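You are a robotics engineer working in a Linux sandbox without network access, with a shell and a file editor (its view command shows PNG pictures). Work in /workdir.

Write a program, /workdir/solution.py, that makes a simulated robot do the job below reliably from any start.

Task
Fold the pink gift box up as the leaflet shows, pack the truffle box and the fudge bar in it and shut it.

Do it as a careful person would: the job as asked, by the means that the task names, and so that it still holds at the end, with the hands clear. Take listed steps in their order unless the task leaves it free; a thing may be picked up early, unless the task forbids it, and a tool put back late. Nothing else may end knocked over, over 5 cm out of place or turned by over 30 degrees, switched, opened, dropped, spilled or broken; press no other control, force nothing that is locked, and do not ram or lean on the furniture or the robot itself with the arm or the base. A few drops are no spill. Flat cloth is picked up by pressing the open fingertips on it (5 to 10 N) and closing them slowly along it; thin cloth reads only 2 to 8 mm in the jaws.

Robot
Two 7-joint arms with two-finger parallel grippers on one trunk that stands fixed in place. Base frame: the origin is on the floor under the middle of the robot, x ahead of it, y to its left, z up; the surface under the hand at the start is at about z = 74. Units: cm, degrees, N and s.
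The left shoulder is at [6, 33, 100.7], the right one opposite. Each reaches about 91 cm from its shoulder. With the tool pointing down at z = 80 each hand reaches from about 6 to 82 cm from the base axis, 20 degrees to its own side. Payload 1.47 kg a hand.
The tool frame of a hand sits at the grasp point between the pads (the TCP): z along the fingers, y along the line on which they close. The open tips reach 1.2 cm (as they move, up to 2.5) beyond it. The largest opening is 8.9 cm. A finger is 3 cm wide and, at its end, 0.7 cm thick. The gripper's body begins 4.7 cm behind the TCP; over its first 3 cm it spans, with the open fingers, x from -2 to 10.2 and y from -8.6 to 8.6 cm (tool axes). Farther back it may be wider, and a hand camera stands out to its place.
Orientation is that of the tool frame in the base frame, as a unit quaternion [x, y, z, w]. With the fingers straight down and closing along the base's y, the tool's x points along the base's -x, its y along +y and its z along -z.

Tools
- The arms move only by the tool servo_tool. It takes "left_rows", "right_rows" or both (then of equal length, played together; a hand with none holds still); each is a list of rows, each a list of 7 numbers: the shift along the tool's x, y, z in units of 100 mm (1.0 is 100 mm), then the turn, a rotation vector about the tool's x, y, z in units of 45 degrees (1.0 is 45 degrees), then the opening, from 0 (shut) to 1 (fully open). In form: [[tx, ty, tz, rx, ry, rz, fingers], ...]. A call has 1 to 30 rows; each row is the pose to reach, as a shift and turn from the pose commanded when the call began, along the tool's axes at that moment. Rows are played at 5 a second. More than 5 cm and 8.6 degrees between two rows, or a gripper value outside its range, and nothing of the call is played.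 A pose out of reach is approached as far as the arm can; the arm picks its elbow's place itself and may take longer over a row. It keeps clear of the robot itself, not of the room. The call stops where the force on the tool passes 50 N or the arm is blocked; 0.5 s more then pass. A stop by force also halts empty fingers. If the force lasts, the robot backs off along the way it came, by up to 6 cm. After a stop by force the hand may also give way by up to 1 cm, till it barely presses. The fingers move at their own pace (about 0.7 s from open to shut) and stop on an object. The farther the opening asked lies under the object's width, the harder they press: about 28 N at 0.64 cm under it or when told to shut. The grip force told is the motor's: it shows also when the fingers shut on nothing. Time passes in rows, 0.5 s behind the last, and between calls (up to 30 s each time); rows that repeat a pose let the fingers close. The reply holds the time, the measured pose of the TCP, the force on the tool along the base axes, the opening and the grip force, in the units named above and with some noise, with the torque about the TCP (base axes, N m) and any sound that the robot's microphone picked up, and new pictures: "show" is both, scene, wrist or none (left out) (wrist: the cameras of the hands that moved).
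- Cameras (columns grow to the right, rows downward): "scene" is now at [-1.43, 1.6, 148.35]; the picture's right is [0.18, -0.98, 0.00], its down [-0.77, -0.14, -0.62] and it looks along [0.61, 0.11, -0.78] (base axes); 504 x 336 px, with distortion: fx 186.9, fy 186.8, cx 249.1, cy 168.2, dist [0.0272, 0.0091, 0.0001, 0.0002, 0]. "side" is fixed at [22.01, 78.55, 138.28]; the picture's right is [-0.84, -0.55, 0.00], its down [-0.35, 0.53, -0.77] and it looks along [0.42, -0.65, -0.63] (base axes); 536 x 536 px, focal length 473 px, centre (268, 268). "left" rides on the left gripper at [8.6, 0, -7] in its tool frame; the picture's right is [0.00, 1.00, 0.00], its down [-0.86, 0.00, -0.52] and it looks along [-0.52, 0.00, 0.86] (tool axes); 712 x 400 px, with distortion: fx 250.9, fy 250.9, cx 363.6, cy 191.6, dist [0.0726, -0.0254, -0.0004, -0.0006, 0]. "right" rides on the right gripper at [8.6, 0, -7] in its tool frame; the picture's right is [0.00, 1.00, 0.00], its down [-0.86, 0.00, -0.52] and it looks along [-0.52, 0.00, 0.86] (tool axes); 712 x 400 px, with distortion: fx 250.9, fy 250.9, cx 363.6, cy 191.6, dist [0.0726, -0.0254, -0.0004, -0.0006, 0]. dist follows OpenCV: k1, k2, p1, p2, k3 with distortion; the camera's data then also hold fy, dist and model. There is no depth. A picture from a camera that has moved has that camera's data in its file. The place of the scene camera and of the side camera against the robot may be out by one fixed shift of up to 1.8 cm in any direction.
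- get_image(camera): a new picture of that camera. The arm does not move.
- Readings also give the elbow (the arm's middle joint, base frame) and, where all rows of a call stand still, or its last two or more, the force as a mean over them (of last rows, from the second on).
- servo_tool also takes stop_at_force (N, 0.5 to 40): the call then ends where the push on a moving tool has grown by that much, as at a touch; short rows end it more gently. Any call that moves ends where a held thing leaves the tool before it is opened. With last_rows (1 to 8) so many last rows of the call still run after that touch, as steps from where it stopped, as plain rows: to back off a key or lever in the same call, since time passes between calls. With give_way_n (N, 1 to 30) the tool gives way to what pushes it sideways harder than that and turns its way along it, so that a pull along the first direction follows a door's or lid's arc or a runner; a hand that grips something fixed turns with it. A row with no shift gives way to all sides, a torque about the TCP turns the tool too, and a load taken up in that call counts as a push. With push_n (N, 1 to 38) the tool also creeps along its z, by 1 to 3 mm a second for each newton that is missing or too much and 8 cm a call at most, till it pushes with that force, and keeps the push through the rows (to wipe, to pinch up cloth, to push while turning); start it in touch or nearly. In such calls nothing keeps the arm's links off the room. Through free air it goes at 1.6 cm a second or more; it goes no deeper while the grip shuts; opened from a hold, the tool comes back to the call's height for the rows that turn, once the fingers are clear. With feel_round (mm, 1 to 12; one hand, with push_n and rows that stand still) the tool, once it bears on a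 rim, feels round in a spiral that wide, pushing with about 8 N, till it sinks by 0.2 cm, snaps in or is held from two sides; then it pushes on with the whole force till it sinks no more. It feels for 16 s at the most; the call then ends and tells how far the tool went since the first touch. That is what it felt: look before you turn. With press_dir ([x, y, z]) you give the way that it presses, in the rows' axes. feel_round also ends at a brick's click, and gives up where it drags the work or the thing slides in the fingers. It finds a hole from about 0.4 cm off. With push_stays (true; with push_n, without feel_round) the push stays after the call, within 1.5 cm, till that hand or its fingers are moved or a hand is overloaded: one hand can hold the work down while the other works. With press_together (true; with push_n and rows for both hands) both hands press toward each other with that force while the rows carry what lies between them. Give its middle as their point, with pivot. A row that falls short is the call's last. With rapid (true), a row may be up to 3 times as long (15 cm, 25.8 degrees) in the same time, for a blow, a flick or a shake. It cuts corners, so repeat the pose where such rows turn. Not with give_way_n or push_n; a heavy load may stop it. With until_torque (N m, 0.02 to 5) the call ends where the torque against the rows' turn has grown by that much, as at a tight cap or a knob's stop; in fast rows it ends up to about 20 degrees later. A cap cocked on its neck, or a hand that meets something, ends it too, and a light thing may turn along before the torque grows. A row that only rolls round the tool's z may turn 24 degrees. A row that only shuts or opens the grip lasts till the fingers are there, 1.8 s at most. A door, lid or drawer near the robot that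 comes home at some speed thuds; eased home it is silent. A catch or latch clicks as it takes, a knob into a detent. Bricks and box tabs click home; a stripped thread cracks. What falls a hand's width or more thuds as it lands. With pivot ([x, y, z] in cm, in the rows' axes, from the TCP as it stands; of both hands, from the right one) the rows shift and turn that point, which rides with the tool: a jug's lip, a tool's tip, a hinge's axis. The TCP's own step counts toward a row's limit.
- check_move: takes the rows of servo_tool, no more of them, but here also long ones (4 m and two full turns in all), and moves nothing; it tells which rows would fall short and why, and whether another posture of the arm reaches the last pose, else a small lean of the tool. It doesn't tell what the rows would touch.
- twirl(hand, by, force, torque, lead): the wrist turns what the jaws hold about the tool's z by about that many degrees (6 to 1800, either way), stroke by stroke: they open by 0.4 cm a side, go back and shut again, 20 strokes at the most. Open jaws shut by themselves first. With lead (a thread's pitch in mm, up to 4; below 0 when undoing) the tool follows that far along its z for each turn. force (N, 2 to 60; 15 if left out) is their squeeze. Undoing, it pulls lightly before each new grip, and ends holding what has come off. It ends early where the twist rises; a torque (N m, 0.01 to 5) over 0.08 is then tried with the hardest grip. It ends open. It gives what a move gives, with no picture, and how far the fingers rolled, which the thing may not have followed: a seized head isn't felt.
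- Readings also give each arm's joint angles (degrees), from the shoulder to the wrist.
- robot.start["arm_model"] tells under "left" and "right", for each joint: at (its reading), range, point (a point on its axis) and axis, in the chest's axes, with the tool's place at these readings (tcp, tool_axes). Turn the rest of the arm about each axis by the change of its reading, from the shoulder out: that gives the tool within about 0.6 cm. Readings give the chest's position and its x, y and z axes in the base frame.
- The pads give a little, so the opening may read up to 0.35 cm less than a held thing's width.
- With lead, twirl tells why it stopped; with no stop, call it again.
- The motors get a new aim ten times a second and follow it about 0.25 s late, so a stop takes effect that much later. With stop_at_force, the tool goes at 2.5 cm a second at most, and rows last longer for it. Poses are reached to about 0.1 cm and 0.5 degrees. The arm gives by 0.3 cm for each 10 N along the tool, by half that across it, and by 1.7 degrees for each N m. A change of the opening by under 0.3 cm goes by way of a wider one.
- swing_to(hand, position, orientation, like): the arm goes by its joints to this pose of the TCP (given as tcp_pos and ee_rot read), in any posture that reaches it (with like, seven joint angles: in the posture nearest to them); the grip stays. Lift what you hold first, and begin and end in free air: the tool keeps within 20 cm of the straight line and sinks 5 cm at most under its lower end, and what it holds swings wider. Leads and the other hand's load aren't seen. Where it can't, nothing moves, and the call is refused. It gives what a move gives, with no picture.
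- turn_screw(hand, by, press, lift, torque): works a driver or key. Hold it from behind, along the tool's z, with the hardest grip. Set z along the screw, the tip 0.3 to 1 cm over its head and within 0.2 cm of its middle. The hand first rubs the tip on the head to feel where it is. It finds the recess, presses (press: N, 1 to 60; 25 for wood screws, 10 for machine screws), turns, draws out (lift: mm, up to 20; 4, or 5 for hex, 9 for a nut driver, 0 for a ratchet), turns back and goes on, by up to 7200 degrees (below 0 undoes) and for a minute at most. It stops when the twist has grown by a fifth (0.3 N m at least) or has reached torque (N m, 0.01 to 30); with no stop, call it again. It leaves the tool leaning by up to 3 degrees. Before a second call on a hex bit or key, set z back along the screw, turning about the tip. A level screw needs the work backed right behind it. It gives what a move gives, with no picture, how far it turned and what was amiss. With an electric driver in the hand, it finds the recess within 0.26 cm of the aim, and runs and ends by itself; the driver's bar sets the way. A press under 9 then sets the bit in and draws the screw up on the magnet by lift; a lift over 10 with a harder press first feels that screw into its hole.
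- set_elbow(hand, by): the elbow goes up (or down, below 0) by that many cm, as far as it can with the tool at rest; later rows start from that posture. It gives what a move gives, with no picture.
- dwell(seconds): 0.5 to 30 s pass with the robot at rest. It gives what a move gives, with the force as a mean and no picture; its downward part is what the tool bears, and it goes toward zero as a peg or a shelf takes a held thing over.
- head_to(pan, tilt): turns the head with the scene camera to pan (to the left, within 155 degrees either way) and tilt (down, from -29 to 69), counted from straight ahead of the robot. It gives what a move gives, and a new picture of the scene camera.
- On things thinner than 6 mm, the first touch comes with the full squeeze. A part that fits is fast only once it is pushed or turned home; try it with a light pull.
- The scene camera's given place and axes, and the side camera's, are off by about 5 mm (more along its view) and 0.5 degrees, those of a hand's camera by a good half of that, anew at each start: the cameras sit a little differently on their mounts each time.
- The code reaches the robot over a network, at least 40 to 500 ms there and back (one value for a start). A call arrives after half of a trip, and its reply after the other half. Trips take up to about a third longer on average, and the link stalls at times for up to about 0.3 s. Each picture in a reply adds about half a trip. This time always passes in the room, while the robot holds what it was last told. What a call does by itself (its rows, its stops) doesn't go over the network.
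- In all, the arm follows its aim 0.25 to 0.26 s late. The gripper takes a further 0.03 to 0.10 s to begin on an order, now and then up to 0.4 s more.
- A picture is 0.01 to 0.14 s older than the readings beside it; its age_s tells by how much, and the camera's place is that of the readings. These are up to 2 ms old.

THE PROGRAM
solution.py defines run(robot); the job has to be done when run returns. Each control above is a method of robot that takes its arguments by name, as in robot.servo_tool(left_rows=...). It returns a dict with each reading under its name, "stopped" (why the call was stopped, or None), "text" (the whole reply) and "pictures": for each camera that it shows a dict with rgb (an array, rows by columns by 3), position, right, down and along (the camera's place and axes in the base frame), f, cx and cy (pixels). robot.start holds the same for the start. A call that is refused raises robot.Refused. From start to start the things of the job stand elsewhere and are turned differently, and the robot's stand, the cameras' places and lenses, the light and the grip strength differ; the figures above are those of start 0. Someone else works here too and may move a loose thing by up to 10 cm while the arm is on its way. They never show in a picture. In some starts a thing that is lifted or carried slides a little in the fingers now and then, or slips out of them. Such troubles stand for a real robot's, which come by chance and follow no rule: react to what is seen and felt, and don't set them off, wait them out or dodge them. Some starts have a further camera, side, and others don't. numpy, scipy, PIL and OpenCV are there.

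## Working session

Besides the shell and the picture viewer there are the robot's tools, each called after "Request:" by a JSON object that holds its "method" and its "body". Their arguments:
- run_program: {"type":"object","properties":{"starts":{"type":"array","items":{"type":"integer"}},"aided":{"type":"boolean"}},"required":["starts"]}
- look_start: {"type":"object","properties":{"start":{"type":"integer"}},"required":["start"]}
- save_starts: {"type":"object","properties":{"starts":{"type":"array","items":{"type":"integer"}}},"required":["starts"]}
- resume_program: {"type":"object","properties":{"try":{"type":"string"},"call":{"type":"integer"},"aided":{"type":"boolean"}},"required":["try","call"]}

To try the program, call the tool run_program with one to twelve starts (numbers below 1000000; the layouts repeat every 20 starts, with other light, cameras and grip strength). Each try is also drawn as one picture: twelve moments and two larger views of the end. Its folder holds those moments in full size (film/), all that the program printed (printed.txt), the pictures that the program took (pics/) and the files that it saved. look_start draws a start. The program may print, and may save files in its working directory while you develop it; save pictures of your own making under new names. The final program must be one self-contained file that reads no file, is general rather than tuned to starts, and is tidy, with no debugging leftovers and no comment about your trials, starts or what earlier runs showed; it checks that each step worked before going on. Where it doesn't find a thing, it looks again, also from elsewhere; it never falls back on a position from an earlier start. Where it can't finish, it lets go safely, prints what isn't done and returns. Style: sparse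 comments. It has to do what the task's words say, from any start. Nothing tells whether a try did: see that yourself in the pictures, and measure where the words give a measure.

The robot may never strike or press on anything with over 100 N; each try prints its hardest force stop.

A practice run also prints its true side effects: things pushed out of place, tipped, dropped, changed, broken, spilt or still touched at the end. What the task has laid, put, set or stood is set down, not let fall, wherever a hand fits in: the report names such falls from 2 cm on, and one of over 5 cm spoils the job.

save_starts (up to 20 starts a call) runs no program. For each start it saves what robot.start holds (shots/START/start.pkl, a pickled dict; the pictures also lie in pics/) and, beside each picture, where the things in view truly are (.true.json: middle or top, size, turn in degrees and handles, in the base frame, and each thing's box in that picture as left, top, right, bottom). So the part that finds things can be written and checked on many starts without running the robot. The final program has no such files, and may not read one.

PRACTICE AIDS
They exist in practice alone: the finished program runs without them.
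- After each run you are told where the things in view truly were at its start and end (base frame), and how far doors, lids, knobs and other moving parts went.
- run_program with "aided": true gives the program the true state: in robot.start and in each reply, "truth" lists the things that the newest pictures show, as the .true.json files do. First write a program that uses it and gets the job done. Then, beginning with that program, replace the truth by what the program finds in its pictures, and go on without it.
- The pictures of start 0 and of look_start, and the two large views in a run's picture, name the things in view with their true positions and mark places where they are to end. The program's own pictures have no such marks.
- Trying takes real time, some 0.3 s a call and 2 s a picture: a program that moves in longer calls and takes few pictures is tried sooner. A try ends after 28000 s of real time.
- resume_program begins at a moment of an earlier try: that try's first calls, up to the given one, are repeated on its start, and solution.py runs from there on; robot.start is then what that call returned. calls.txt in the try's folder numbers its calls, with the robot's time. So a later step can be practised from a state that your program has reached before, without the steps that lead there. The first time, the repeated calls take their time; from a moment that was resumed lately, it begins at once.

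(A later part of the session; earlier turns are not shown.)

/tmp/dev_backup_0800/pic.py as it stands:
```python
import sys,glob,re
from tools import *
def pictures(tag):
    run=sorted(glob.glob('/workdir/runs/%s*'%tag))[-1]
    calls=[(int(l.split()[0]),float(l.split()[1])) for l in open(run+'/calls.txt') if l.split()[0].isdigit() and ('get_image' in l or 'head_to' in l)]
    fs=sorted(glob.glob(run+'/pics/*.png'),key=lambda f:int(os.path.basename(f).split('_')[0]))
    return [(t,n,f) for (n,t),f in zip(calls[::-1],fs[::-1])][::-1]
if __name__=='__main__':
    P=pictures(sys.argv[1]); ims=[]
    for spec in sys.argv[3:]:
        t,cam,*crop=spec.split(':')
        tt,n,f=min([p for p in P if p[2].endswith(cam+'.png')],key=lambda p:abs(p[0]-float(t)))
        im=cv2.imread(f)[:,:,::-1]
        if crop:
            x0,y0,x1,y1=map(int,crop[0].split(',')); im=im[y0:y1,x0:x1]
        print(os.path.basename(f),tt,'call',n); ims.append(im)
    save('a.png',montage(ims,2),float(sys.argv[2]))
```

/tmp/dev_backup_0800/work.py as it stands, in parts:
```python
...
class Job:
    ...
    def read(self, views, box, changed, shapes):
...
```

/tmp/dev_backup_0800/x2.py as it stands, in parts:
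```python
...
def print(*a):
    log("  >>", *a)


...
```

View /workdir/pics/a.png

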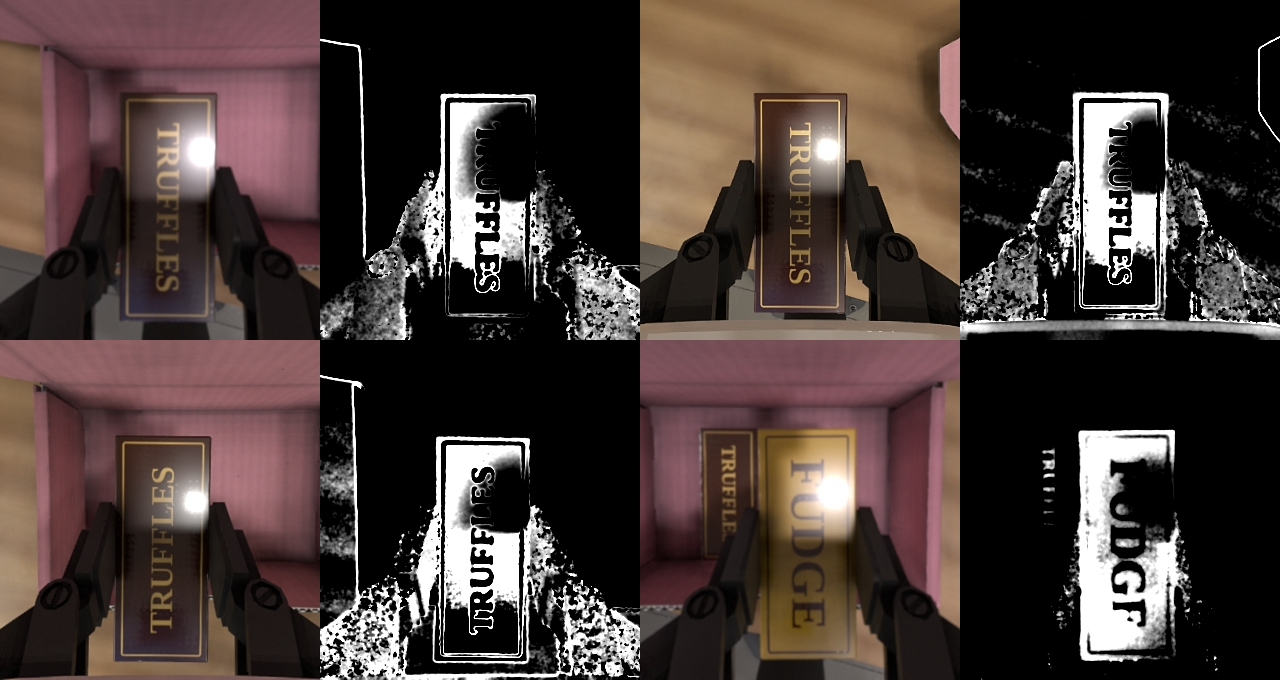

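```bash
cd /workdir/dev; wc -l *.py | tail -1; cat pack.py
```

```text
  3089 total


SWEETS = {"truffle box": (15, 48, 0.2), "fudge bar": (66, 105, 0.27)}
SLAB = 1.2
TRAY = BLANK.folded(front=90, back=89, **latched("left"), **latched("right"))
TRAY_FOOTING = [(u, -HALF_V - 1) for u in (-HALF_U, HALF_U)]
OVER_SWEETS = Pose([52, -34, TABLE_HEIGHT + 27], leaning([0, -1], 38), MAX_OPEN)


def wrapper(job, view, name):
    """How much each pixel has the hue of this sweet's wrapper, which glare and shade leave as it is."""
    low, high, least = SWEETS[name]
    hue = np.degrees(np.arctan2(-view.blue, view.red))
    hands = view.cover(hand_shapes(job.arms.pose(view.name)))
    return np.float32(between(hue, low, high, 6) * between(np.hypot(view.red, view.blue), least, 9, 0.1) * ~hands)


def square(reach_cm, step):
    line = np.arange(-round(reach_cm / step), round(reach_cm / step) + 1) * step
    return flat(np.stack(np.meshgrid(line, line, indexing="ij"), -1), 0)


def stamp(yaw, step):
    out = (np.abs(square(7.5, step) @ rot(UP, yaw))[..., :2] - SWEET[:2] / 2).max(-1)
    inside, ring = between(out, -9, 0, step), between(out, 0, 1.2, step)
    return np.float32(inside / inside.sum() - ring / ring.sum())


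def find_sweet(job, hand, name, near, reach_cm):
    """The middle of its underside and its turn, sought at the height of near; None where it is not seen."""
    view, yaw = job.view(hand), 0.0
    evidence = wrapper(job, view, name)
    for reach_cm, step, turns in ((reach_cm, 0.5, np.arange(0, 180, 7.5)), (1.5, 0.1, np.arange(-9, 9.1, 1.5))):
        cells = near + square(reach_cm + 7.5, step) + SWEET[2] * UP
        image = np.float32(sample(evidence, view.project(cells)) * job.table.holds(cells))
        scores = np.array([cv2.matchTemplate(image, stamp(yaw + turn, step), cv2.TM_CCORR) for turn in turns])
        best = np.unravel_index(scores.argmax(), scores.shape)
        if step < 0.5:
            best = [np.average(index, weights=np.exp((scores - scores.max()) / 0.01)) for index in np.indices(scores.shape)]
        near, yaw = near + flat(np.array(best[1:]) * step - reach_cm, 0), yaw + np.interp(best[0], range(len(turns)), turns)
    return (near, yaw) if scores.max() > 0.3 else None


def look_for(job, name):
    z = job.table.z
    looks = [("right", OVER_SWEETS), ("right", job.box.pose(Pose([12, -7, 22], leaning([0.6, -1], 28), MAX_OPEN))),
             ("right", Pose([44, -20, z + 28], leaning([-1, -0.5], 30), MAX_OPEN)), ("left", job.lookout("left"))]
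    for hand, pose in looks:
        job.arms.travel(hand, pose)
        found = find_sweet(job, hand, name, pose.p * [1, 1, 0] + (z + SLAB / 2) * UP, 45)
        if found:
            return found
    raise Stop(f"the {name} is not to be seen")


def heading(v):
    return np.degrees(np.arctan2(v[1], v[0]))


def on_sweet(foot, yaw, skew=0, w=0.0):
    """Fingers astride a sweet whose underside has its middle at foot, leaning along it. Askew and leaning more, they reach farther."""
    toward, (ahead, lean) = rot(UP, yaw + skew)[:, 0], (0, 44) if skew else (0.7, 28)
    return finger_at(foot + ahead * toward + 0.25 * UP, leaning(toward, lean), SWEET[1], x=-PAD_HALF).but(w=w)


def in_box(u, height=0.0):
    return on_sweet(np.array([u, 0.3, CARD + height]), -90)


def turn_round(shoulder, a, b):
    """From one pose to another of the same lean, turning the way the wrist allows."""
    start, end = (heading(q.p - shoulder) + wrapped(heading(q.R[:, 0]) - heading(q.p - shoulder)) for q in (a, b))
    return [a.but(p=a.p + s * (b.p - a.p), R=rot(UP, s * (end - start)) @ a.R) for s in np.linspace(0, 1, 7)]


def way_in(job, foot, yaw, u):
    """From a sweet's place, low as long as may be, over the side wall to its place in the box."""
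    box, (aside, behind, _) = job.box, job.box.local(foot)
    goal, height = box.pose(in_box(u)), 3.7 if aside > 25 or behind > 12 else 8.5
    lifted = on_sweet(np.array([*foot[:2], box.o[2] + CARD + height]), yaw)
    stations = [(27, height)] * bool(behind > 5) + [(22, height), (18, 8.5)] * bool(aside > 16)
    way = [box.pose(in_box(at, z).moved([0, -4, 0])) for at, z in stations] + [box.pose(in_box(u, 8.5).moved([0, -2, 0]))]
    return turn_round(job.arms.chain["right"].shoulder, lifted, way[0]) + way + [goal]


def choose_grip(job, foot, yaw):
    """The end of the sweet that the hand leans to, and how far askew it has to come."""
    best, near_lid = (np.inf,), np.linalg.norm(foot - job.box.at([0, HALF_V, 0])) < 25
    for end, skew in product((yaw, yaw + 180), (0, 25, -25)):
        postures = [job.arms.chain["right"].posture(on_sweet(foot + height * UP, end, skew)) for height in (0, 10)]
        cost = sum(10 * miss + odd + 5 * max(0, 0.75 - q[3]) for q, miss, odd in postures)
        best = min(best, (cost + 4 * bool(skew) + 3 * near_lid * np.sin(np.radians(end - job.box.yaw)), end, skew))
    return best[1:]


def make_room(job, pose, later):
    """Bring the box out of the way of the arm at this pose, and within its reach for the later ones."""
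    liked, wrist = job.table.best_place(lid_stage(), job.box)[0], pose.back(WRIST).p
    arm = np.r_[np.linspace(pose.p, wrist, 4), np.linspace(wrist, job.arms.chain["right"].shoulder, 7)[1:4]]
    bring(job, Stage((*liked.o[:2], liked.yaw), (-70, -75, -80, -90), TRAY, [("right", q) for q in later], TRAY_FOOTING, arm))
    job.arms.travel("right", OVER_SWEETS)


def touch_down(job, pose):
    """Down to the pose or to what is in the way; returns the pose just short of that."""
    job.arms.go({"right": pose}, cm=0.25, stop_at_force=3, carrying=True)
    return pose.but(p=[*pose.p[:2], job.arms.pose("right").p[2] + 0.1])


def take_sweet(job, name, foot, yaw, skew, later):
    """Shut the right hand on the sweet; returns the sweet's place and turn as last seen."""
    arms, w = job.arms, 8.0 if skew else 6.6

    def above(*heights):
        return [on_sweet(foot + height * UP, yaw, skew, w) for height in heights]

    first, = above(12)
    if arms.awkward("right", first) or angle_between(arms.aim["right"].R, first.R) > 100:
        arms.swing("right", first if job.box.local(foot)[0] > 25 else first.but(p=arms.aim["right"].p))
    arms.prepare("right", above(12, 0) + later)
    for height in (12, 6, 6, 6):
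        arms.must({"right": above(height, height)})
        found = find_sweet(job, "right", name, foot, 13)
        if not found:
            raise Stop(f"the {name} is gone")
        shift, foot, yaw = np.linalg.norm(found[0] - foot), found[0], yaw + wrapped(2 * (found[1] - yaw)) / 2
        if shift < 1.0 and height < 12:
            break
    foot[2] = job.table.z
    arms.must({"right": above(3.5, 3.2)})
    q = touch_down(job, *above(-0.2))
    q = q.moved((-q.R[2, 2] * (reach(SWEET[1]) - reach(w)) - 0.1) * UP)
    foot[2] += q.p[2] - above(0)[0].p[2]
    if foot[2] > job.table.z + SLAB + 0.9:
        raise Stop(f"a finger came down on something by the {name}")
    arms.must({"right": [q] + [q.but(w=0)] * 4})
    if not -0.5 < arms.width("right") - SWEET[1] < (2.2 if skew else 0.5):
        raise Stop(f"the {name} was not caught")
    return foot, yaw


def let_go(job, pose):
    q = touch_down(job, pose.moved(-0.5 * UP)).but(w=max(job.arms.width("right"), SWEET[1]) + 0.9)
    job.arms.must({"right": [q, q, q.moved(8 * UP)] + [q.but(w=7.5).moved(12 * UP)] * 2}, cm=2.5)


def turn_sweet(job, name, foot, yaw, skew):
    """A sweet that lies far off and crosswise is turned on the spot to point at the shoulder."""
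    make_room(job, on_sweet(foot, yaw, skew), [])
    foot, yaw = take_sweet(job, name, foot, yaw, skew, [])
    q, turn = job.arms.aim["right"], wrapped(heading(job.arms.chain["right"].shoulder - foot) - yaw - skew)
    path = [Pose(foot + R @ (q.p - foot) + 0.4 * UP, R @ q.R, 0) for R in map(partial(rot, UP), steps(0, turn))]
    job.arms.must({"right": path + path[-1:]})
    let_go(job, path[-1].moved(-0.4 * UP))


def put_in(job, name, foot, yaw, u):
    arms = job.arms
    if np.abs(job.box.local(foot)[:2] / [HALF_U, HALF_V]).max() > 1.2:
        make_room(job, on_sweet(foot, yaw), [in_box(u), in_box(u, 8.5)])
    foot, yaw = take_sweet(job, name, foot, yaw, 0, way_in(job, foot, yaw, u))
    box, taken, (*way, goal) = job.box, arms.aim["right"], way_in(job, foot, yaw, u)
    try:
        arms.must({"right": way + way[-1:]}, cm=3, carrying=True)
        if abs(arms.width("right") - SWEET[1]) > 0.5:
            raise Stop(f"the {name} slipped out")
        held = box.at([u, 0.3 - 2, CARD + 8.5])
        found = find_sweet(job, "right", name, held, 3)
        slid = (found[0] - held) @ box.R[:, 1] if found else 0.0
        goal = goal.moved(np.clip(-slid, -1.2, 2.5) * box.R[:, 1])
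        if not arms.go({"right": [goal.moved(8 * UP), goal.moved(1.2 * UP)]}, cm=1.0, stop_at_force=6, carrying=True):
            raise Stop(f"the {name} did not go in")
    except Stop:
        if arms.width("right") > 2:
            arms.go({"right": way[::-1] + [taken.moved(UP)]}, cm=3)
            let_go(job, taken)
        raise
    let_go(job, goal)


def lies_inside(box, foot, yaw):
    corners = box.local(foot + np.array(list(product((-0.5, 0.5), (-0.5, 0.5), (0,)))) * SWEET @ rot(UP, yaw).T)
    return np.abs(corners[:, 0]).max() < 9.2 and -6.0 < corners[:, 1].min() and corners[:, 1].max() < 6.9


def pack(job, name):
    job.see()
    found = look_for(job, name)
    if not lies_inside(job.box, *found):
        other, (yaw, skew) = next(iter(job.packed.values()), 3.1), choose_grip(job, *found)
        if skew:
            turn_sweet(job, name, found[0], yaw, skew)
            found = look_for(job, name)
            yaw = choose_grip(job, *found)[0]
        put_in(job, name, found[0], yaw, np.clip(other - 6.2 * np.sign(other), -5.5, 5.5))
        job.see(cameras=["right"])
        found = find_sweet(job, "right", name, job.box.at([0, 0, CARD]), 12)
    if found and lies_inside(job.box, *found):
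        job.packed[name] = job.box.local(found[0])[0]
    job.park_both()
```

```bash
cd /workdir/dev; cat lid.py; cat main.py
```

```text
TUCKING = [(51, 46, 3.6, 28), (53, 60, 3.6, 28), (55, 72, 3.6, 28), (56, 82, 3.6, 28), (57, 92, 3.6, 28), (58, 102, 3.6, 28),
           (60, 110, 3.6, 28), (64, 112, 3.6, 28), (69, 109, 3.4, 26), (74, 104, 2.4, 17), (79, 99, 1.4, 8)]
LID_SHAPES = [{"lid": lid, "tuck": tuck} for lid, tuck in product(steps(0, 82.5, 7.5), (0, 25, 50, 70))] + [{"lid": 90, "tuck": 89}]


def on_wing(box, side, lid, wing, w=0.0):
    """Fingers astride a wing's upper edge."""
    box = box.folded(lid=lid, back=np.interp(lid, [0, 15], [box["back"], 89]))
    crease = box.crease(side + " wing", (SIGN[side] * LID_U, LID_V + 8.7))
    out, up, tilt = crease.along(wing), box.crease("lid").along(lid), np.radians(17)
    return finger_at(crease.o + 3.1 * out, frame(-up * np.cos(tilt) - out * np.sin(tilt), x=-out)).but(w=w)


def on_tuck(box, lid, tuck, w=0.0):
    """Fingers astride the tuck flap's right end."""
    crease = box.folded(lid=lid).crease("tuck", (6.0, TUCK_V))
    return finger_at(crease.at(tuck, 3.8), frame([-1, 0, 0], x=-crease.along(tuck))).but(w=w)


def beside(side, w):
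    return Pose([22 * SIGN[side], -1, 17], rot([0, SIGN[side], 0], 10) @ leaning([0, -1], 5), w)


def off_wing(q, side):
    """Out from below the lid to beside the box."""
    q = q.but(w=2.4)
    clear = q.back(3.2)
    return [q, q, clear, Pose(clear.p + [7.5 * SIGN[side], 0, 1], rot([1, 0, 0], -10) @ q.R, 2.4), beside(side, 2.4)]


def backstop(box):
    """Open fingers behind the top of the back wall."""
    R = rot([0, 1, 0], -35) @ leaning([0, -1], -14)
    return finger_at(box.crease("back").at(box["back"], 4.5) + [0, CARD / 2, 0], R, 3.6, x=-PAD_HALF)


def steering(box, lid, tuck, r, lean, w=5.0):
    """The front fingertip on the tuck flap, the rear one over the lid."""
    crease = box.folded(lid=lid).crease("tuck")
    R, normal = rot([1, 0, 0], lean) @ frame(-UP, x=[-1, 0, 0]), crease.along(tuck + 90)
    sunk = max(0.0, -PAD_THICK * R[:, 1] @ normal)
    return finger_at(crease.at(tuck, r) - normal * (CARD / 2 + sunk), R, w, y=-w / 2)


def lid_stage():
    poses = [(side, on_wing(TRAY, side, *angles)) for side in HANDS for angles in ((0, 0), (0, 98), (32, 89))]
    poses += [("right", on_wing(TRAY, "right", 56, 89)), ("right", on_tuck(TRAY, 36, 0)), ("left", backstop(TRAY))]
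    return Stage((50, 14, -75), (-70, -75, -80), TRAY, poses, TRAY_FOOTING)


def wing_path(box, side):
    wing = box[side + " wing"]
    way = [(box["lid"] * s, wing) for s in (1, 0.75, 0.5, 0.25)] + [(0, a) for a in np.linspace(wing, 98, 14)]
    way += [(5, 98), (10, 98), (15, 98), (20, 98), (25, 96), (29, 92), (32, 89), (32, 89)]
    way += [(a, 89) for a in np.r_[steps(32, 56, 5), 56, 56, steps(56, 37, 5)] if side == "right"]
    return [on_wing(box, side, *angles) for angles in way]


def fold_wings(job):
    """Both wings folded in, and the lid lowered until the side walls hold them."""
    bring(job, lid_stage())
    for h in HANDS:
        path = wing_path(job.box, h)
        job.prepare(h, path + off_wing(path[-1], h))
    first = job.approach(lambda box: {h: wing_path(box, h)[0].but(w=3) for h in HANDS}, 5, 0)
    job.move_both({h: [q.back(5), q, q] + [q.but(w=0)] * 3 for h, q in first.items()}, cm=2)
    if not all(0.1 < job.arms.width(h) < 0.8 for h in HANDS):
        raise Stop("a wing was not caught")
    left, right = (wing_path(job.box, h) for h in HANDS)
    job.move_both({"left": left, "right": right[:len(left)]})
    job.move("left", off_wing(left[-1], "left"))
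    job.move("right", right[len(left):] + off_wing(right[-1], "right"))
    job.park_both()
    job.box = job.box.folded(back=90)
    job.see({"lid": 32, "left wing": 84, "right wing": 84})


@contextmanager
def backed(job):
    """The left hand keeps the box from sliding away; the right one waits beside it."""
    for _ in range(3):
        stop = backstop(job.box)
        job.move_both({"left": [stop.moved([-19, 3, 8]), stop.moved([-3, 3, 4]), stop.moved([0, 2, 0])], "right": [job.here("right")]})
        if job.see() < 1.5:
            break
        job.move("left", job.here("left").moved([-12, 3, 8]))
    stop = backstop(job.box)
    job.move_both({"left": [stop.moved([0, 1, 0]), stop, stop], "right": [beside("right", 4.0)]})
    yield job.box
    job.move("left", [stop.moved(d) for d in ([0, 1.5, 0], [0, 3, 8], [-19, 3, 10])])
    job.park_both()


def bend_tuck(job):
    """The tuck flap bent well over, and the lid lowered by it."""
    with backed(job) as box:
        lid, q = box["lid"], on_tuck(box, box["lid"], box["tuck"], 4.0)
        if lid + box["tuck"] > 140:
            raise Stop("the tuck flap is too low to be taken")
        job.move("right", [q.back(9), q.back(4), q, q] + [q.but(w=0)] * 3)
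        if not 0.1 < job.arms.width("right") < 0.8:
            raise Stop("the tuck flap was not caught")
        way = [(a, box["tuck"]) for a in steps(lid, 37, 5)] + [(37, a) for a in np.r_[steps(box["tuck"], 95), 95, 95]]
        way += list(np.linspace(way[-1], (68, 52), 8)) + [(a, 50) for a in np.r_[68, steps(68, 52, 4)]]
        q = on_tuck(box, *way[-1], 2.0)
        job.move("right", [on_tuck(box, *angles) for angles in way] + [q, q, q.back(8), beside("right", 7)])
    job.see({"lid": 50, "tuck": 48}, LID_SHAPES)


def shut_lid(job):
    """Steer the tuck flap in behind the front wall, then press the lid home."""
    with backed(job) as box:
        path = [steering(box, *row) for row in TUCKING]
        job.move("right", [path[0].moved(d) for d in ([18, 0, 6], [0, 0, 4], [0, 0, 1.5])] + path[:1] * 2, cm=3.5)
        job.move("right", path + path[-1:] * 2, cm=0.7)
        q = path[-1].but(w=7)
        job.move("right", [q.moved(-q.R[:, 1] * np.sign(q.R[1, 1]))] * 3 + [q.moved([0, -1, 1]), q.moved([0, -2, 6])]
                 + [q.but(w=0).moved([0, dv, 6]) for dv in (-2, -1)])
        for start, end in ((66, 92), (92, 95), (95, 97), (97, 99)):
            path = [pushing(box.crease("lid"), a, 10.0, rot([1, 0, 0], 12) @ frame(-UP, x=[-1, 0, 0])) for a in steps(start, end, 3)]
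            job.move("right", path + path[-1:] * 3)
            if job.arms.force("right")[2] > 7:
                break
        job.move("right", [path[-1].moved(z * UP) for z in (0.3, 0.6, 1, 2, 4, 8)] + [path[-1].moved([18, -2, 10])])
    job.box = job.box.folded(tuck=89)
    job.see({"lid": 90}, LID_SHAPES)


def wings_caught(box):
    return box["lid"] > 19 and min(box["left wing"], box["right wing"]) > 72


def is_shut(box):
    """From outside, a lid that lies between the walls cannot be told more closely."""
    return box["lid"] > 80 and box["tuck"] > 75


def close_up(job):
    if not wings_caught(job.box):
        fold_wings(job)
        if not wings_caught(job.box):
            raise Stop("the wings sprang out")
    if not (38 < job.box["tuck"] and 44 < job.box["lid"] < 58):
        bend_tuck(job)
        if job.box["tuck"] < 38:
            raise Stop("the tuck flap did not stay bent")
    shut_lid(job)


TRIES = 4


class Step:
    """A part of the job, how to tell that it is done, and the shapes that it may leave the box in."""

    def __init__(self, words, act, done, *shapes):
        self.words, self.act, self.done, self.shapes = words, act, done, shapes


def both_sides(box, *parts):
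    return min(box[f"{side} {part}"] for side in HANDS for part in parts)


STEPS = [Step("finding the flat box", survey, lambda job: job.table is not None),
         Step("folding the front wall up", raise_front, lambda job: job.box["front"] > 77 - 3 * job.tries, sweep("front")),
         Step("folding the back wall up", raise_back, lambda job: job.box["back"] > 55, sweep("back")),
         Step("folding the ears in", fold_ears, lambda job: both_sides(job.box, "front ear", "back ear") > 60),
         Step("folding the side walls up", raise_sides, lambda job: both_sides(job.box, "outer") > 30, *map(flap_shapes, HANDS)),
         *[Step(f"rolling the {side} wall in", partial(roll_side, side=side), lambda job, side=side: side + " inner" in job.settled,
                sweep("back"), flap_shapes(side)) for side in ("right", "left")],
         *[Step(f"packing the {name}", partial(pack, name=name), lambda job, name=name: name in job.packed) for name in SWEETS],
         Step("shutting the lid", close_up, lambda job: is_shut(job.box), LID_SHAPES, sweep("left wing"), sweep("right wing"))]


def draw_back(job):
    """Let go, and take the hands away from the box."""
    for hand in HANDS:
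        job.arms.resync(hand)
    job.arms.go({hand: [q.but(w=max(q.w, job.arms.width(hand) + 2))] * 3 for hand, q in job.arms.aim.items()})
    for hand, (back, up) in product(HANDS if job.table else (), ((5, 5), (0, 9))):
        with suppress(Stop):
            if not job.parked(hand):
                job.park(hand, back, up)


def attempt(job, step):
    for tries in range(TRIES):
        job.tries = tries
        try:
            if tries and job.table:
                job.see({}, *step.shapes, cameras=list(job.mounts))
            if not step.done(job):
                step.act(job)
            if step.done(job):
                return True
            print(f"{step.words}: it did not work")
        except (Stop, job.robot.Refused) as trouble:
            print(f"{step.words}: {trouble}")
            draw_back(job)
    return False


def run(robot):
    job = Job(robot)
    for k, step in enumerate(STEPS):
        if not attempt(job, step):
            return print("Not done:", ", ".join(rest.words for rest in STEPS[k:]))
    print("The box is folded, packed and shut.")
```

```bash
cd /workdir/dev; cat t32.py; grep -n "HALF_V\b.*=\|HALF_U\b.*=\|^SWEET\|^CARD\|^TUCK_V\|^LID_" *.py | head; grep -n "def sample" -A8 eyes.py; grep -n "def between" -A5 *.py | head -12
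```

```text
from vt import *
import pic
exec(open('work.py').read()); exec(open('grips.py').read()); exec(open('walls.py').read()); exec(open('sides.py').read()); exec(open('pack.py').read())
ims=[]
for run,call,name in [('063_start22',294,'truffle box'),('062_start26',292,'truffle box'),('062_start29',276,'truffle box'),('063_start22',320,'fudge bar')]:
    P={n:f for t,n,f in pic.pictures(run)}; S=pickle.load(open('/workdir/runs/%s/states.pkl'%run,'rb'))[-1]
    cam=P[call][:-4].split('_')[-1]; v=view_of(P[call],S['mounts'][cam]); v.set_cast(S['casts'][cam])
    low,high,least=SWEETS[name]; hue=np.degrees(np.arctan2(-v.blue,v.red)); e=between(hue,low,high,6)*between(np.hypot(v.red,v.blue),least,9,0.1)
    ims+=[v.rgb[60:400,200:520],np.uint8(np.dstack([e]*3)*255)[60:400,200:520]]
save('a.png',montage(ims,4),1.0)
geom.py:4:CARD = 0.3
geom.py:5:HALF_U, HALF_V, WALL = 10.83, 6.65, 6.3
geom.py:7:LID_V, LID_U, TUCK_V, TUCK_END = 12.96, 9.68, 25.88, 31.5
geom.py:9:SWEET = np.array([10.5, 4.4, 1.8])
grips.py:38:LID_GRIP = Grip("left", "lid", -8.8, 84)
lid.py:5:LID_SHAPES = [{"lid": lid, "tuck": tuck} for lid, tuck in product(steps(0, 82.5, 7.5), (0, 25, 50, 70))] + [{"lid": 90, "tuck": 89}]
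pack.py:3:SWEETS = {"truffle box": (15, 48, 0.2), "fudge bar": (66, 105, 0.27)}
table.py:3:CARD_TONE = (0.34, 0.0)
34:def sample_outlines():
35-    rows = []
36-    for i, name in enumerate(NAMES):
37-        shape = np.array(PANELS[name][3], float)
38-        for a, b in zip(shape, np.roll(shape, -1, 0)):
39-            n = int(round(np.linalg.norm(b - a) / 0.9))
40-            rows += [(i, *(a + (b - a) * (k + 0.5) / n), z, *unit(b - a), 0) for k in range(n) for z in (0, CARD)]
41-    rows = np.array(rows)
42-    return rows[:, 0].astype(int), rows[:, 1:4], rows[:, 4:]
--
68:def sample(image, uv, border=0.0):
69-    flat_uv = np.asarray(uv, np.float32).reshape(-1, 2)
70-    padded = np.pad(flat_uv, ((0, 1000 - len(flat_uv) % 1000), (0, 0))).reshape(-1, 1000, 2)
71-    values = cv2.remap(image, padded, None, cv2.INTER_LINEAR, borderValue=border)
72-    return values.reshape(-1, *image.shape[2:])[:len(flat_uv)].reshape(*np.shape(uv)[:-1], *image.shape[2:])
73-
74-
75-def between(value, low, high, soft):
76-    return np.clip(np.minimum(value - low, high - value) / soft + 0.5, 0, 1)
clear.py:59:def between(a,b):
clear.py-60-    from scipy.spatial import cKDTree
clear.py-61-    A,B=[p.p+np.concatenate(list(hand_parts(p.w).values()))@p.R.T for p in (a,b)]
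clear.py-62-    return cKDTree(A).query(B)[0].min()
clear.py-63-def sweep(ns,tag,box,poses,hand=None,other=None):
clear.py-64-    dense=[a.towards(c,s) for a,c in zip(poses,poses[1:]) for s in np.linspace(0,1,6)]
--
eyes.py:75:def between(value, low, high, soft):
eyes.py-76-    return np.clip(np.minimum(value - low, high - value) / soft + 0.5, 0, 1)
eyes.py-77-
eyes.py-78-
eyes.py-79-class View(Camera):
```

```bash
cd /workdir/dev; cat > t33.py <<'E'
from vt import *
import pic, re
exec(open('work.py').read()); exec(open('grips.py').read()); exec(open('walls.py').read()); exec(open('sides.py').read()); exec(open('pack.py').read())
for run,call,name in [('063_start22',294,'truffle box'),('062_start26',292,'truffle box'),('062_start29',276,'truffle box'),('063_start22',320,'fudge bar')]:
    print(run, [l.strip()[:150] for l in open('/workdir/runs/%s/printed.txt'%run) if 'sweet' in l or 'truffle' in l or 'fudge' in l][:30])
E
OMP_NUM_THREADS=1 python3 t33.py 2>&1 | cut -c1-2500; cat x2.py | head -70
```

```text
063_start22 []
062_start26 []
062_start29 []
063_start22 []


FIELDS = ("mounts", "casts", "settled", "packed")
STATES = []


def keep(job, k):
    s = {f: pickle.loads(pickle.dumps(getattr(job, f))) for f in FIELDS}
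    s.update(step=k, call=job.robot.calls, t=job.arms.last["t"], tcp=job.arms.last["right_tcp_pos"], clicks=job.arms.clicks,
             box=(*job.box.o, job.box.yaw, dict(job.box.angles)), aim={h: (q.p, q.R, q.w) for h, q in job.arms.aim.items()},
             table={a: b for a, b in vars(job.table).items() if a != "chains"} if not STATES else STATES[0]["table"],
             model={a: job.robot.start[a] for a in ("arm_model", "chest position", "chest axes")})
    STATES.append(s)
    pickle.dump(STATES, open("states.pkl", "wb"))


def restore(robot):
    near = []
    for f in sorted(glob.glob("/workdir/runs/*/states.pkl"))[::-1]:
        near += [(abs(s["t"] - robot.start["t"]) + np.linalg.norm(np.subtract(s["tcp"], robot.start["right_tcp_pos"])), s) for s in pickle.load(open(f, "rb"))]
        if near and min(n[0] for n in near) < 0.05:
            break
    err, s = min(near, key=lambda n: n[0])
    spy = Spy(robot, s["call"])
    spy.start = {**spy.start, **s["model"]}
    job = Job(spy)
    for f in FIELDS:
        setattr(job, f, s[f])
    job.box, job.arms.clicks, job.arms.aim = Box(*s["box"]), s["clicks"], {h: Pose(*q) for h, q in s["aim"].items()}
    job.table = Table.__new__(Table)
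    vars(job.table).update(s["table"], chains=job.arms.chain)
    log("resumed at", s["call"], "step", s["step"], "mismatch %.2f" % err)
    return job, s["step"]


def print(*a):
    log("  >>", *a)


_find = find_sweet


def find_sweet(job, hand, name, near, reach_cm):
    found, T = _find(job, hand, name, near, reach_cm), job.robot.T
    if found and name in T:
        e = (found[0] + 0.9 * UP - T[name]["centre"]) @ rot(UP, T[name]["yaw"])
        log("  %s [%d] at" % (name, job.robot.calls), np.round(job.box.local(found[0]), 1), "err", np.round(e, 1), "%.0f tilt %s" % (wrapped(2 * (found[1] - T[name]["yaw"])) / 2, T[name].get("tilt")))
    else:
        log("  %s [%d]" % (name, job.robot.calls), found, T.get(name, {}).get("centre"))
    return found


def marked(f):
    def g(job, *a, **k):
        if job.table:
            keep(job, job.step)
        log(" -", f.__name__, "@%d" % job.robot.calls, "(%.0f,%.0f,%.0f)" % (*job.box.o[:2], job.box.yaw))
        return f(job, *a, **k)
    return g


bend_tuck, shut_lid = marked(bend_tuck), marked(shut_lid)


_latch = latch


def latch(job, side, pose):
    n = job.robot.calls
    ok = _latch(job, side, pose)
```

```bash
cd /workdir/dev; cat lg; ls /workdir/runs/063_start22 | head -20; for r in 052_start13 063_start46 063_start22 062_start26 062_start29; do echo == $r; cat /workdir/runs/$r/*.txt 2>/dev/null | grep -E "^  (truffle box|fudge bar) \[" | cut -c1-110; done
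```

```text
#!/bin/bash
cd /workdir/runs; n=${1:-1}; for d in $(ls -d */ | tail -$n); do echo "== $d"; sed -E 's/ e\[[^]]*\] a[0-9.]+//g' ${d}log.txt | cut -c1-${2:-220}; done
calls.txt
film
film.png
log.txt
moves.pkl
pics
printed.txt
sees.pkl
solution.py
states.pkl
trace.txt
== 052_start13
  truffle box [238] at [21.8 -7.6  0.6] err [ 0.5 -0.1 -0.6] -2 tilt 0
  truffle box [241] at [21.9 -7.   0.6] err [ 0.1 -0.5 -0.6] -0 tilt 0
  truffle box [243] at [22.2 -7.1  0.6] err [-0.1 -0.4 -0.6] 0 tilt 0
  truffle box [248] at [-3.  -1.4  8.8] err [ 0.4 -0.1 -0.2] -2 tilt 0
  truffle box [253] at [-3.2  0.3  0.3] err [ 0.2 -0.2  0. ] -0 tilt 0
  fudge bar [260] at [ 26.7 -17.3   0.6] err [-0.1 -0.3 -0.6] 1 tilt 0
  fudge bar [263] at [ 26.7 -17.3   0.6] err [-0.1 -0.3 -0.6] 1 tilt 0
  fudge bar [265] at [ 26.7 -17.3   0.6] err [-0.1 -0.3 -0.6] 1 tilt 0
  fudge bar [271] at [ 3.2 -1.5  8.8] err [ 0.2 -0.1 -0.3] -2 tilt 0
  fudge bar [276] at [2.9 0.2 0.3] err [ 0.2 -0.2  0. ] 0 tilt 0
== 063_start46
  truffle box [252] at [17.4 27.3  0.6] err [-0.3  2.2 -0.6] 1 tilt 0
  truffle box [268] at [32.6 16.4  0.6] err [-0.1 -0.  -0.6] 1 tilt 0
  truffle box [270] at [32.6 16.4  0.6] err [-0.1 -0.  -0.6] 1 tilt 0
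  truffle box [279] at [33.  15.6  0.6] err [ 1.   0.3 -0.6] -1 tilt 0
  truffle box [295] at [20.8 22.7  0.6] err [-0.   0.1 -0.6] 1 tilt 0
  truffle box [297] at [20.8 22.7  0.6] err [-0.   0.1 -0.6] -0 tilt 0
  truffle box [302] at [-3.1 -1.6  8.8] err [-0.2 -0.  -0.1] 1 tilt 0
  truffle box [307] at [-3.1  0.1  0.3] err [-0.   0.1 -0. ] 1 tilt 0
  fudge bar [314] at [25.3 12.4  0.6] err [ 0.1  0.2 -0.6] 0 tilt 0
  fudge bar [330] at [32.2 10.5  0.6] err [ 0.   0.1 -0.6] 0 tilt 0
  fudge bar [332] at [32.2 10.5  0.6] err [ 0.   0.1 -0.6] 1 tilt 0
  fudge bar [337] at [ 3.2 -1.5  8.8] err [-0.1 -0.  -0.2] 0 tilt 0
  fudge bar [342] at [3.  0.2 0.3] err [-0.2 -0.  -0. ] 1 tilt 0
== 063_start22
  truffle box [271] at [37.8 -1.8  0.6] err [-0.  -0.  -0.6] 1 tilt 0
  truffle box [287] at [ 30.3 -13.8   0.6] err [-0.   0.3 -0.6] -6 tilt 0
  truffle box [289] at [ 30.  -13.8   0.6] err [ 0.1  0.  -0.6] 1 tilt 0
  truffle box [294] at [-3.4 -0.9  8.8] err [-0.8 -0.1 -0.3] 2 tilt 0
  truffle box [299] at [-3.2 -0.7  0.3] err [-0.1  0.   0. ] 0 tilt 0
  fudge bar [306] at [ 40.4 -17.3   0.6] err [ 0.4 -0.  -0.6] -3 tilt 0
  fudge bar [313] at [ 40.6 -17.    0.6] err [ 0.1  0.1 -0.6] -2 tilt 0
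  fudge bar [315] at [ 40.5 -17.    0.6] err [ 0.1  0.1 -0.6] -2 tilt 0
  fudge bar [320] at [ 3.  -1.4  8.8] err [-0.1 -0.   0. ] -1 tilt 0
  fudge bar [325] at [2.7 0.1 0.3] err [-0.  -0.1  0. ] 1 tilt 0
== 062_start26
  truffle box [257] at [21.7 20.6  0.6] err [-0.2  2.2 -0.6] 1 tilt 0
  truffle box [263] at [20.6 22.5  0.6] err [ 0.   0.1 -0.6] 0 tilt 0
  truffle box [265] at [20.7 22.5  0.6] err [-0.1  0.1 -0.6] 1 tilt 0
  truffle box [279] at [21.9 20.6  0.6] err [-0.5  2.1 -0.6] 2 tilt 0
  truffle box [285] at [20.8 22.4  0.6] err [-0.1  0.  -0.6] 0 tilt 0
  truffle box [287] at [20.9 22.4  0.6] err [-0.2  0.  -0.6] 1 tilt 0
  truffle box [292] at [-3.2 -0.5  8.8] err [-1.1 -0.1 -0.3] -1 tilt 0
== 062_start29
  truffle box [264] at [32.3 -3.3  0.6] err [ 0.3 -0.2 -0.6] -0 tilt 0
  truffle box [269] at [32.4 -3.4  0.6] err [ 0.2 -0.4 -0.6] -0 tilt 0
  truffle box [271] at [32.4 -3.5  0.6] err [ 0.1 -0.4 -0.6] -1 tilt 0
  truffle box [276] at [-3.  -1.3  8.8] err [ 0.6 -0.1 -0.1] -4 tilt 0
  truffle box [281] at [-3.3 -0.3  0.3] err [ 0.1 -0.4  0. ] 1 tilt 0
  fudge bar [288] at [21.2 -2.5  0.6] err [ 0.3 -0.1 -0.6] -3 tilt 0
  fudge bar [293] at [21.4 -2.8  0.6] err [ 0.  -0.3 -0.6] 0 tilt 0
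  fudge bar [295] at [21.4 -2.8  0.6] err [ 0.1 -0.4 -0.6] -0 tilt 0
  fudge bar [300] at [ 3.1 -1.4  8.8] err [ 0.2 -0.2  0. ] -2 tilt 0
  fudge bar [305] at [2.7 0.4 0.3] err [ 0.3 -0.3  0. ] 1 tilt 0
```

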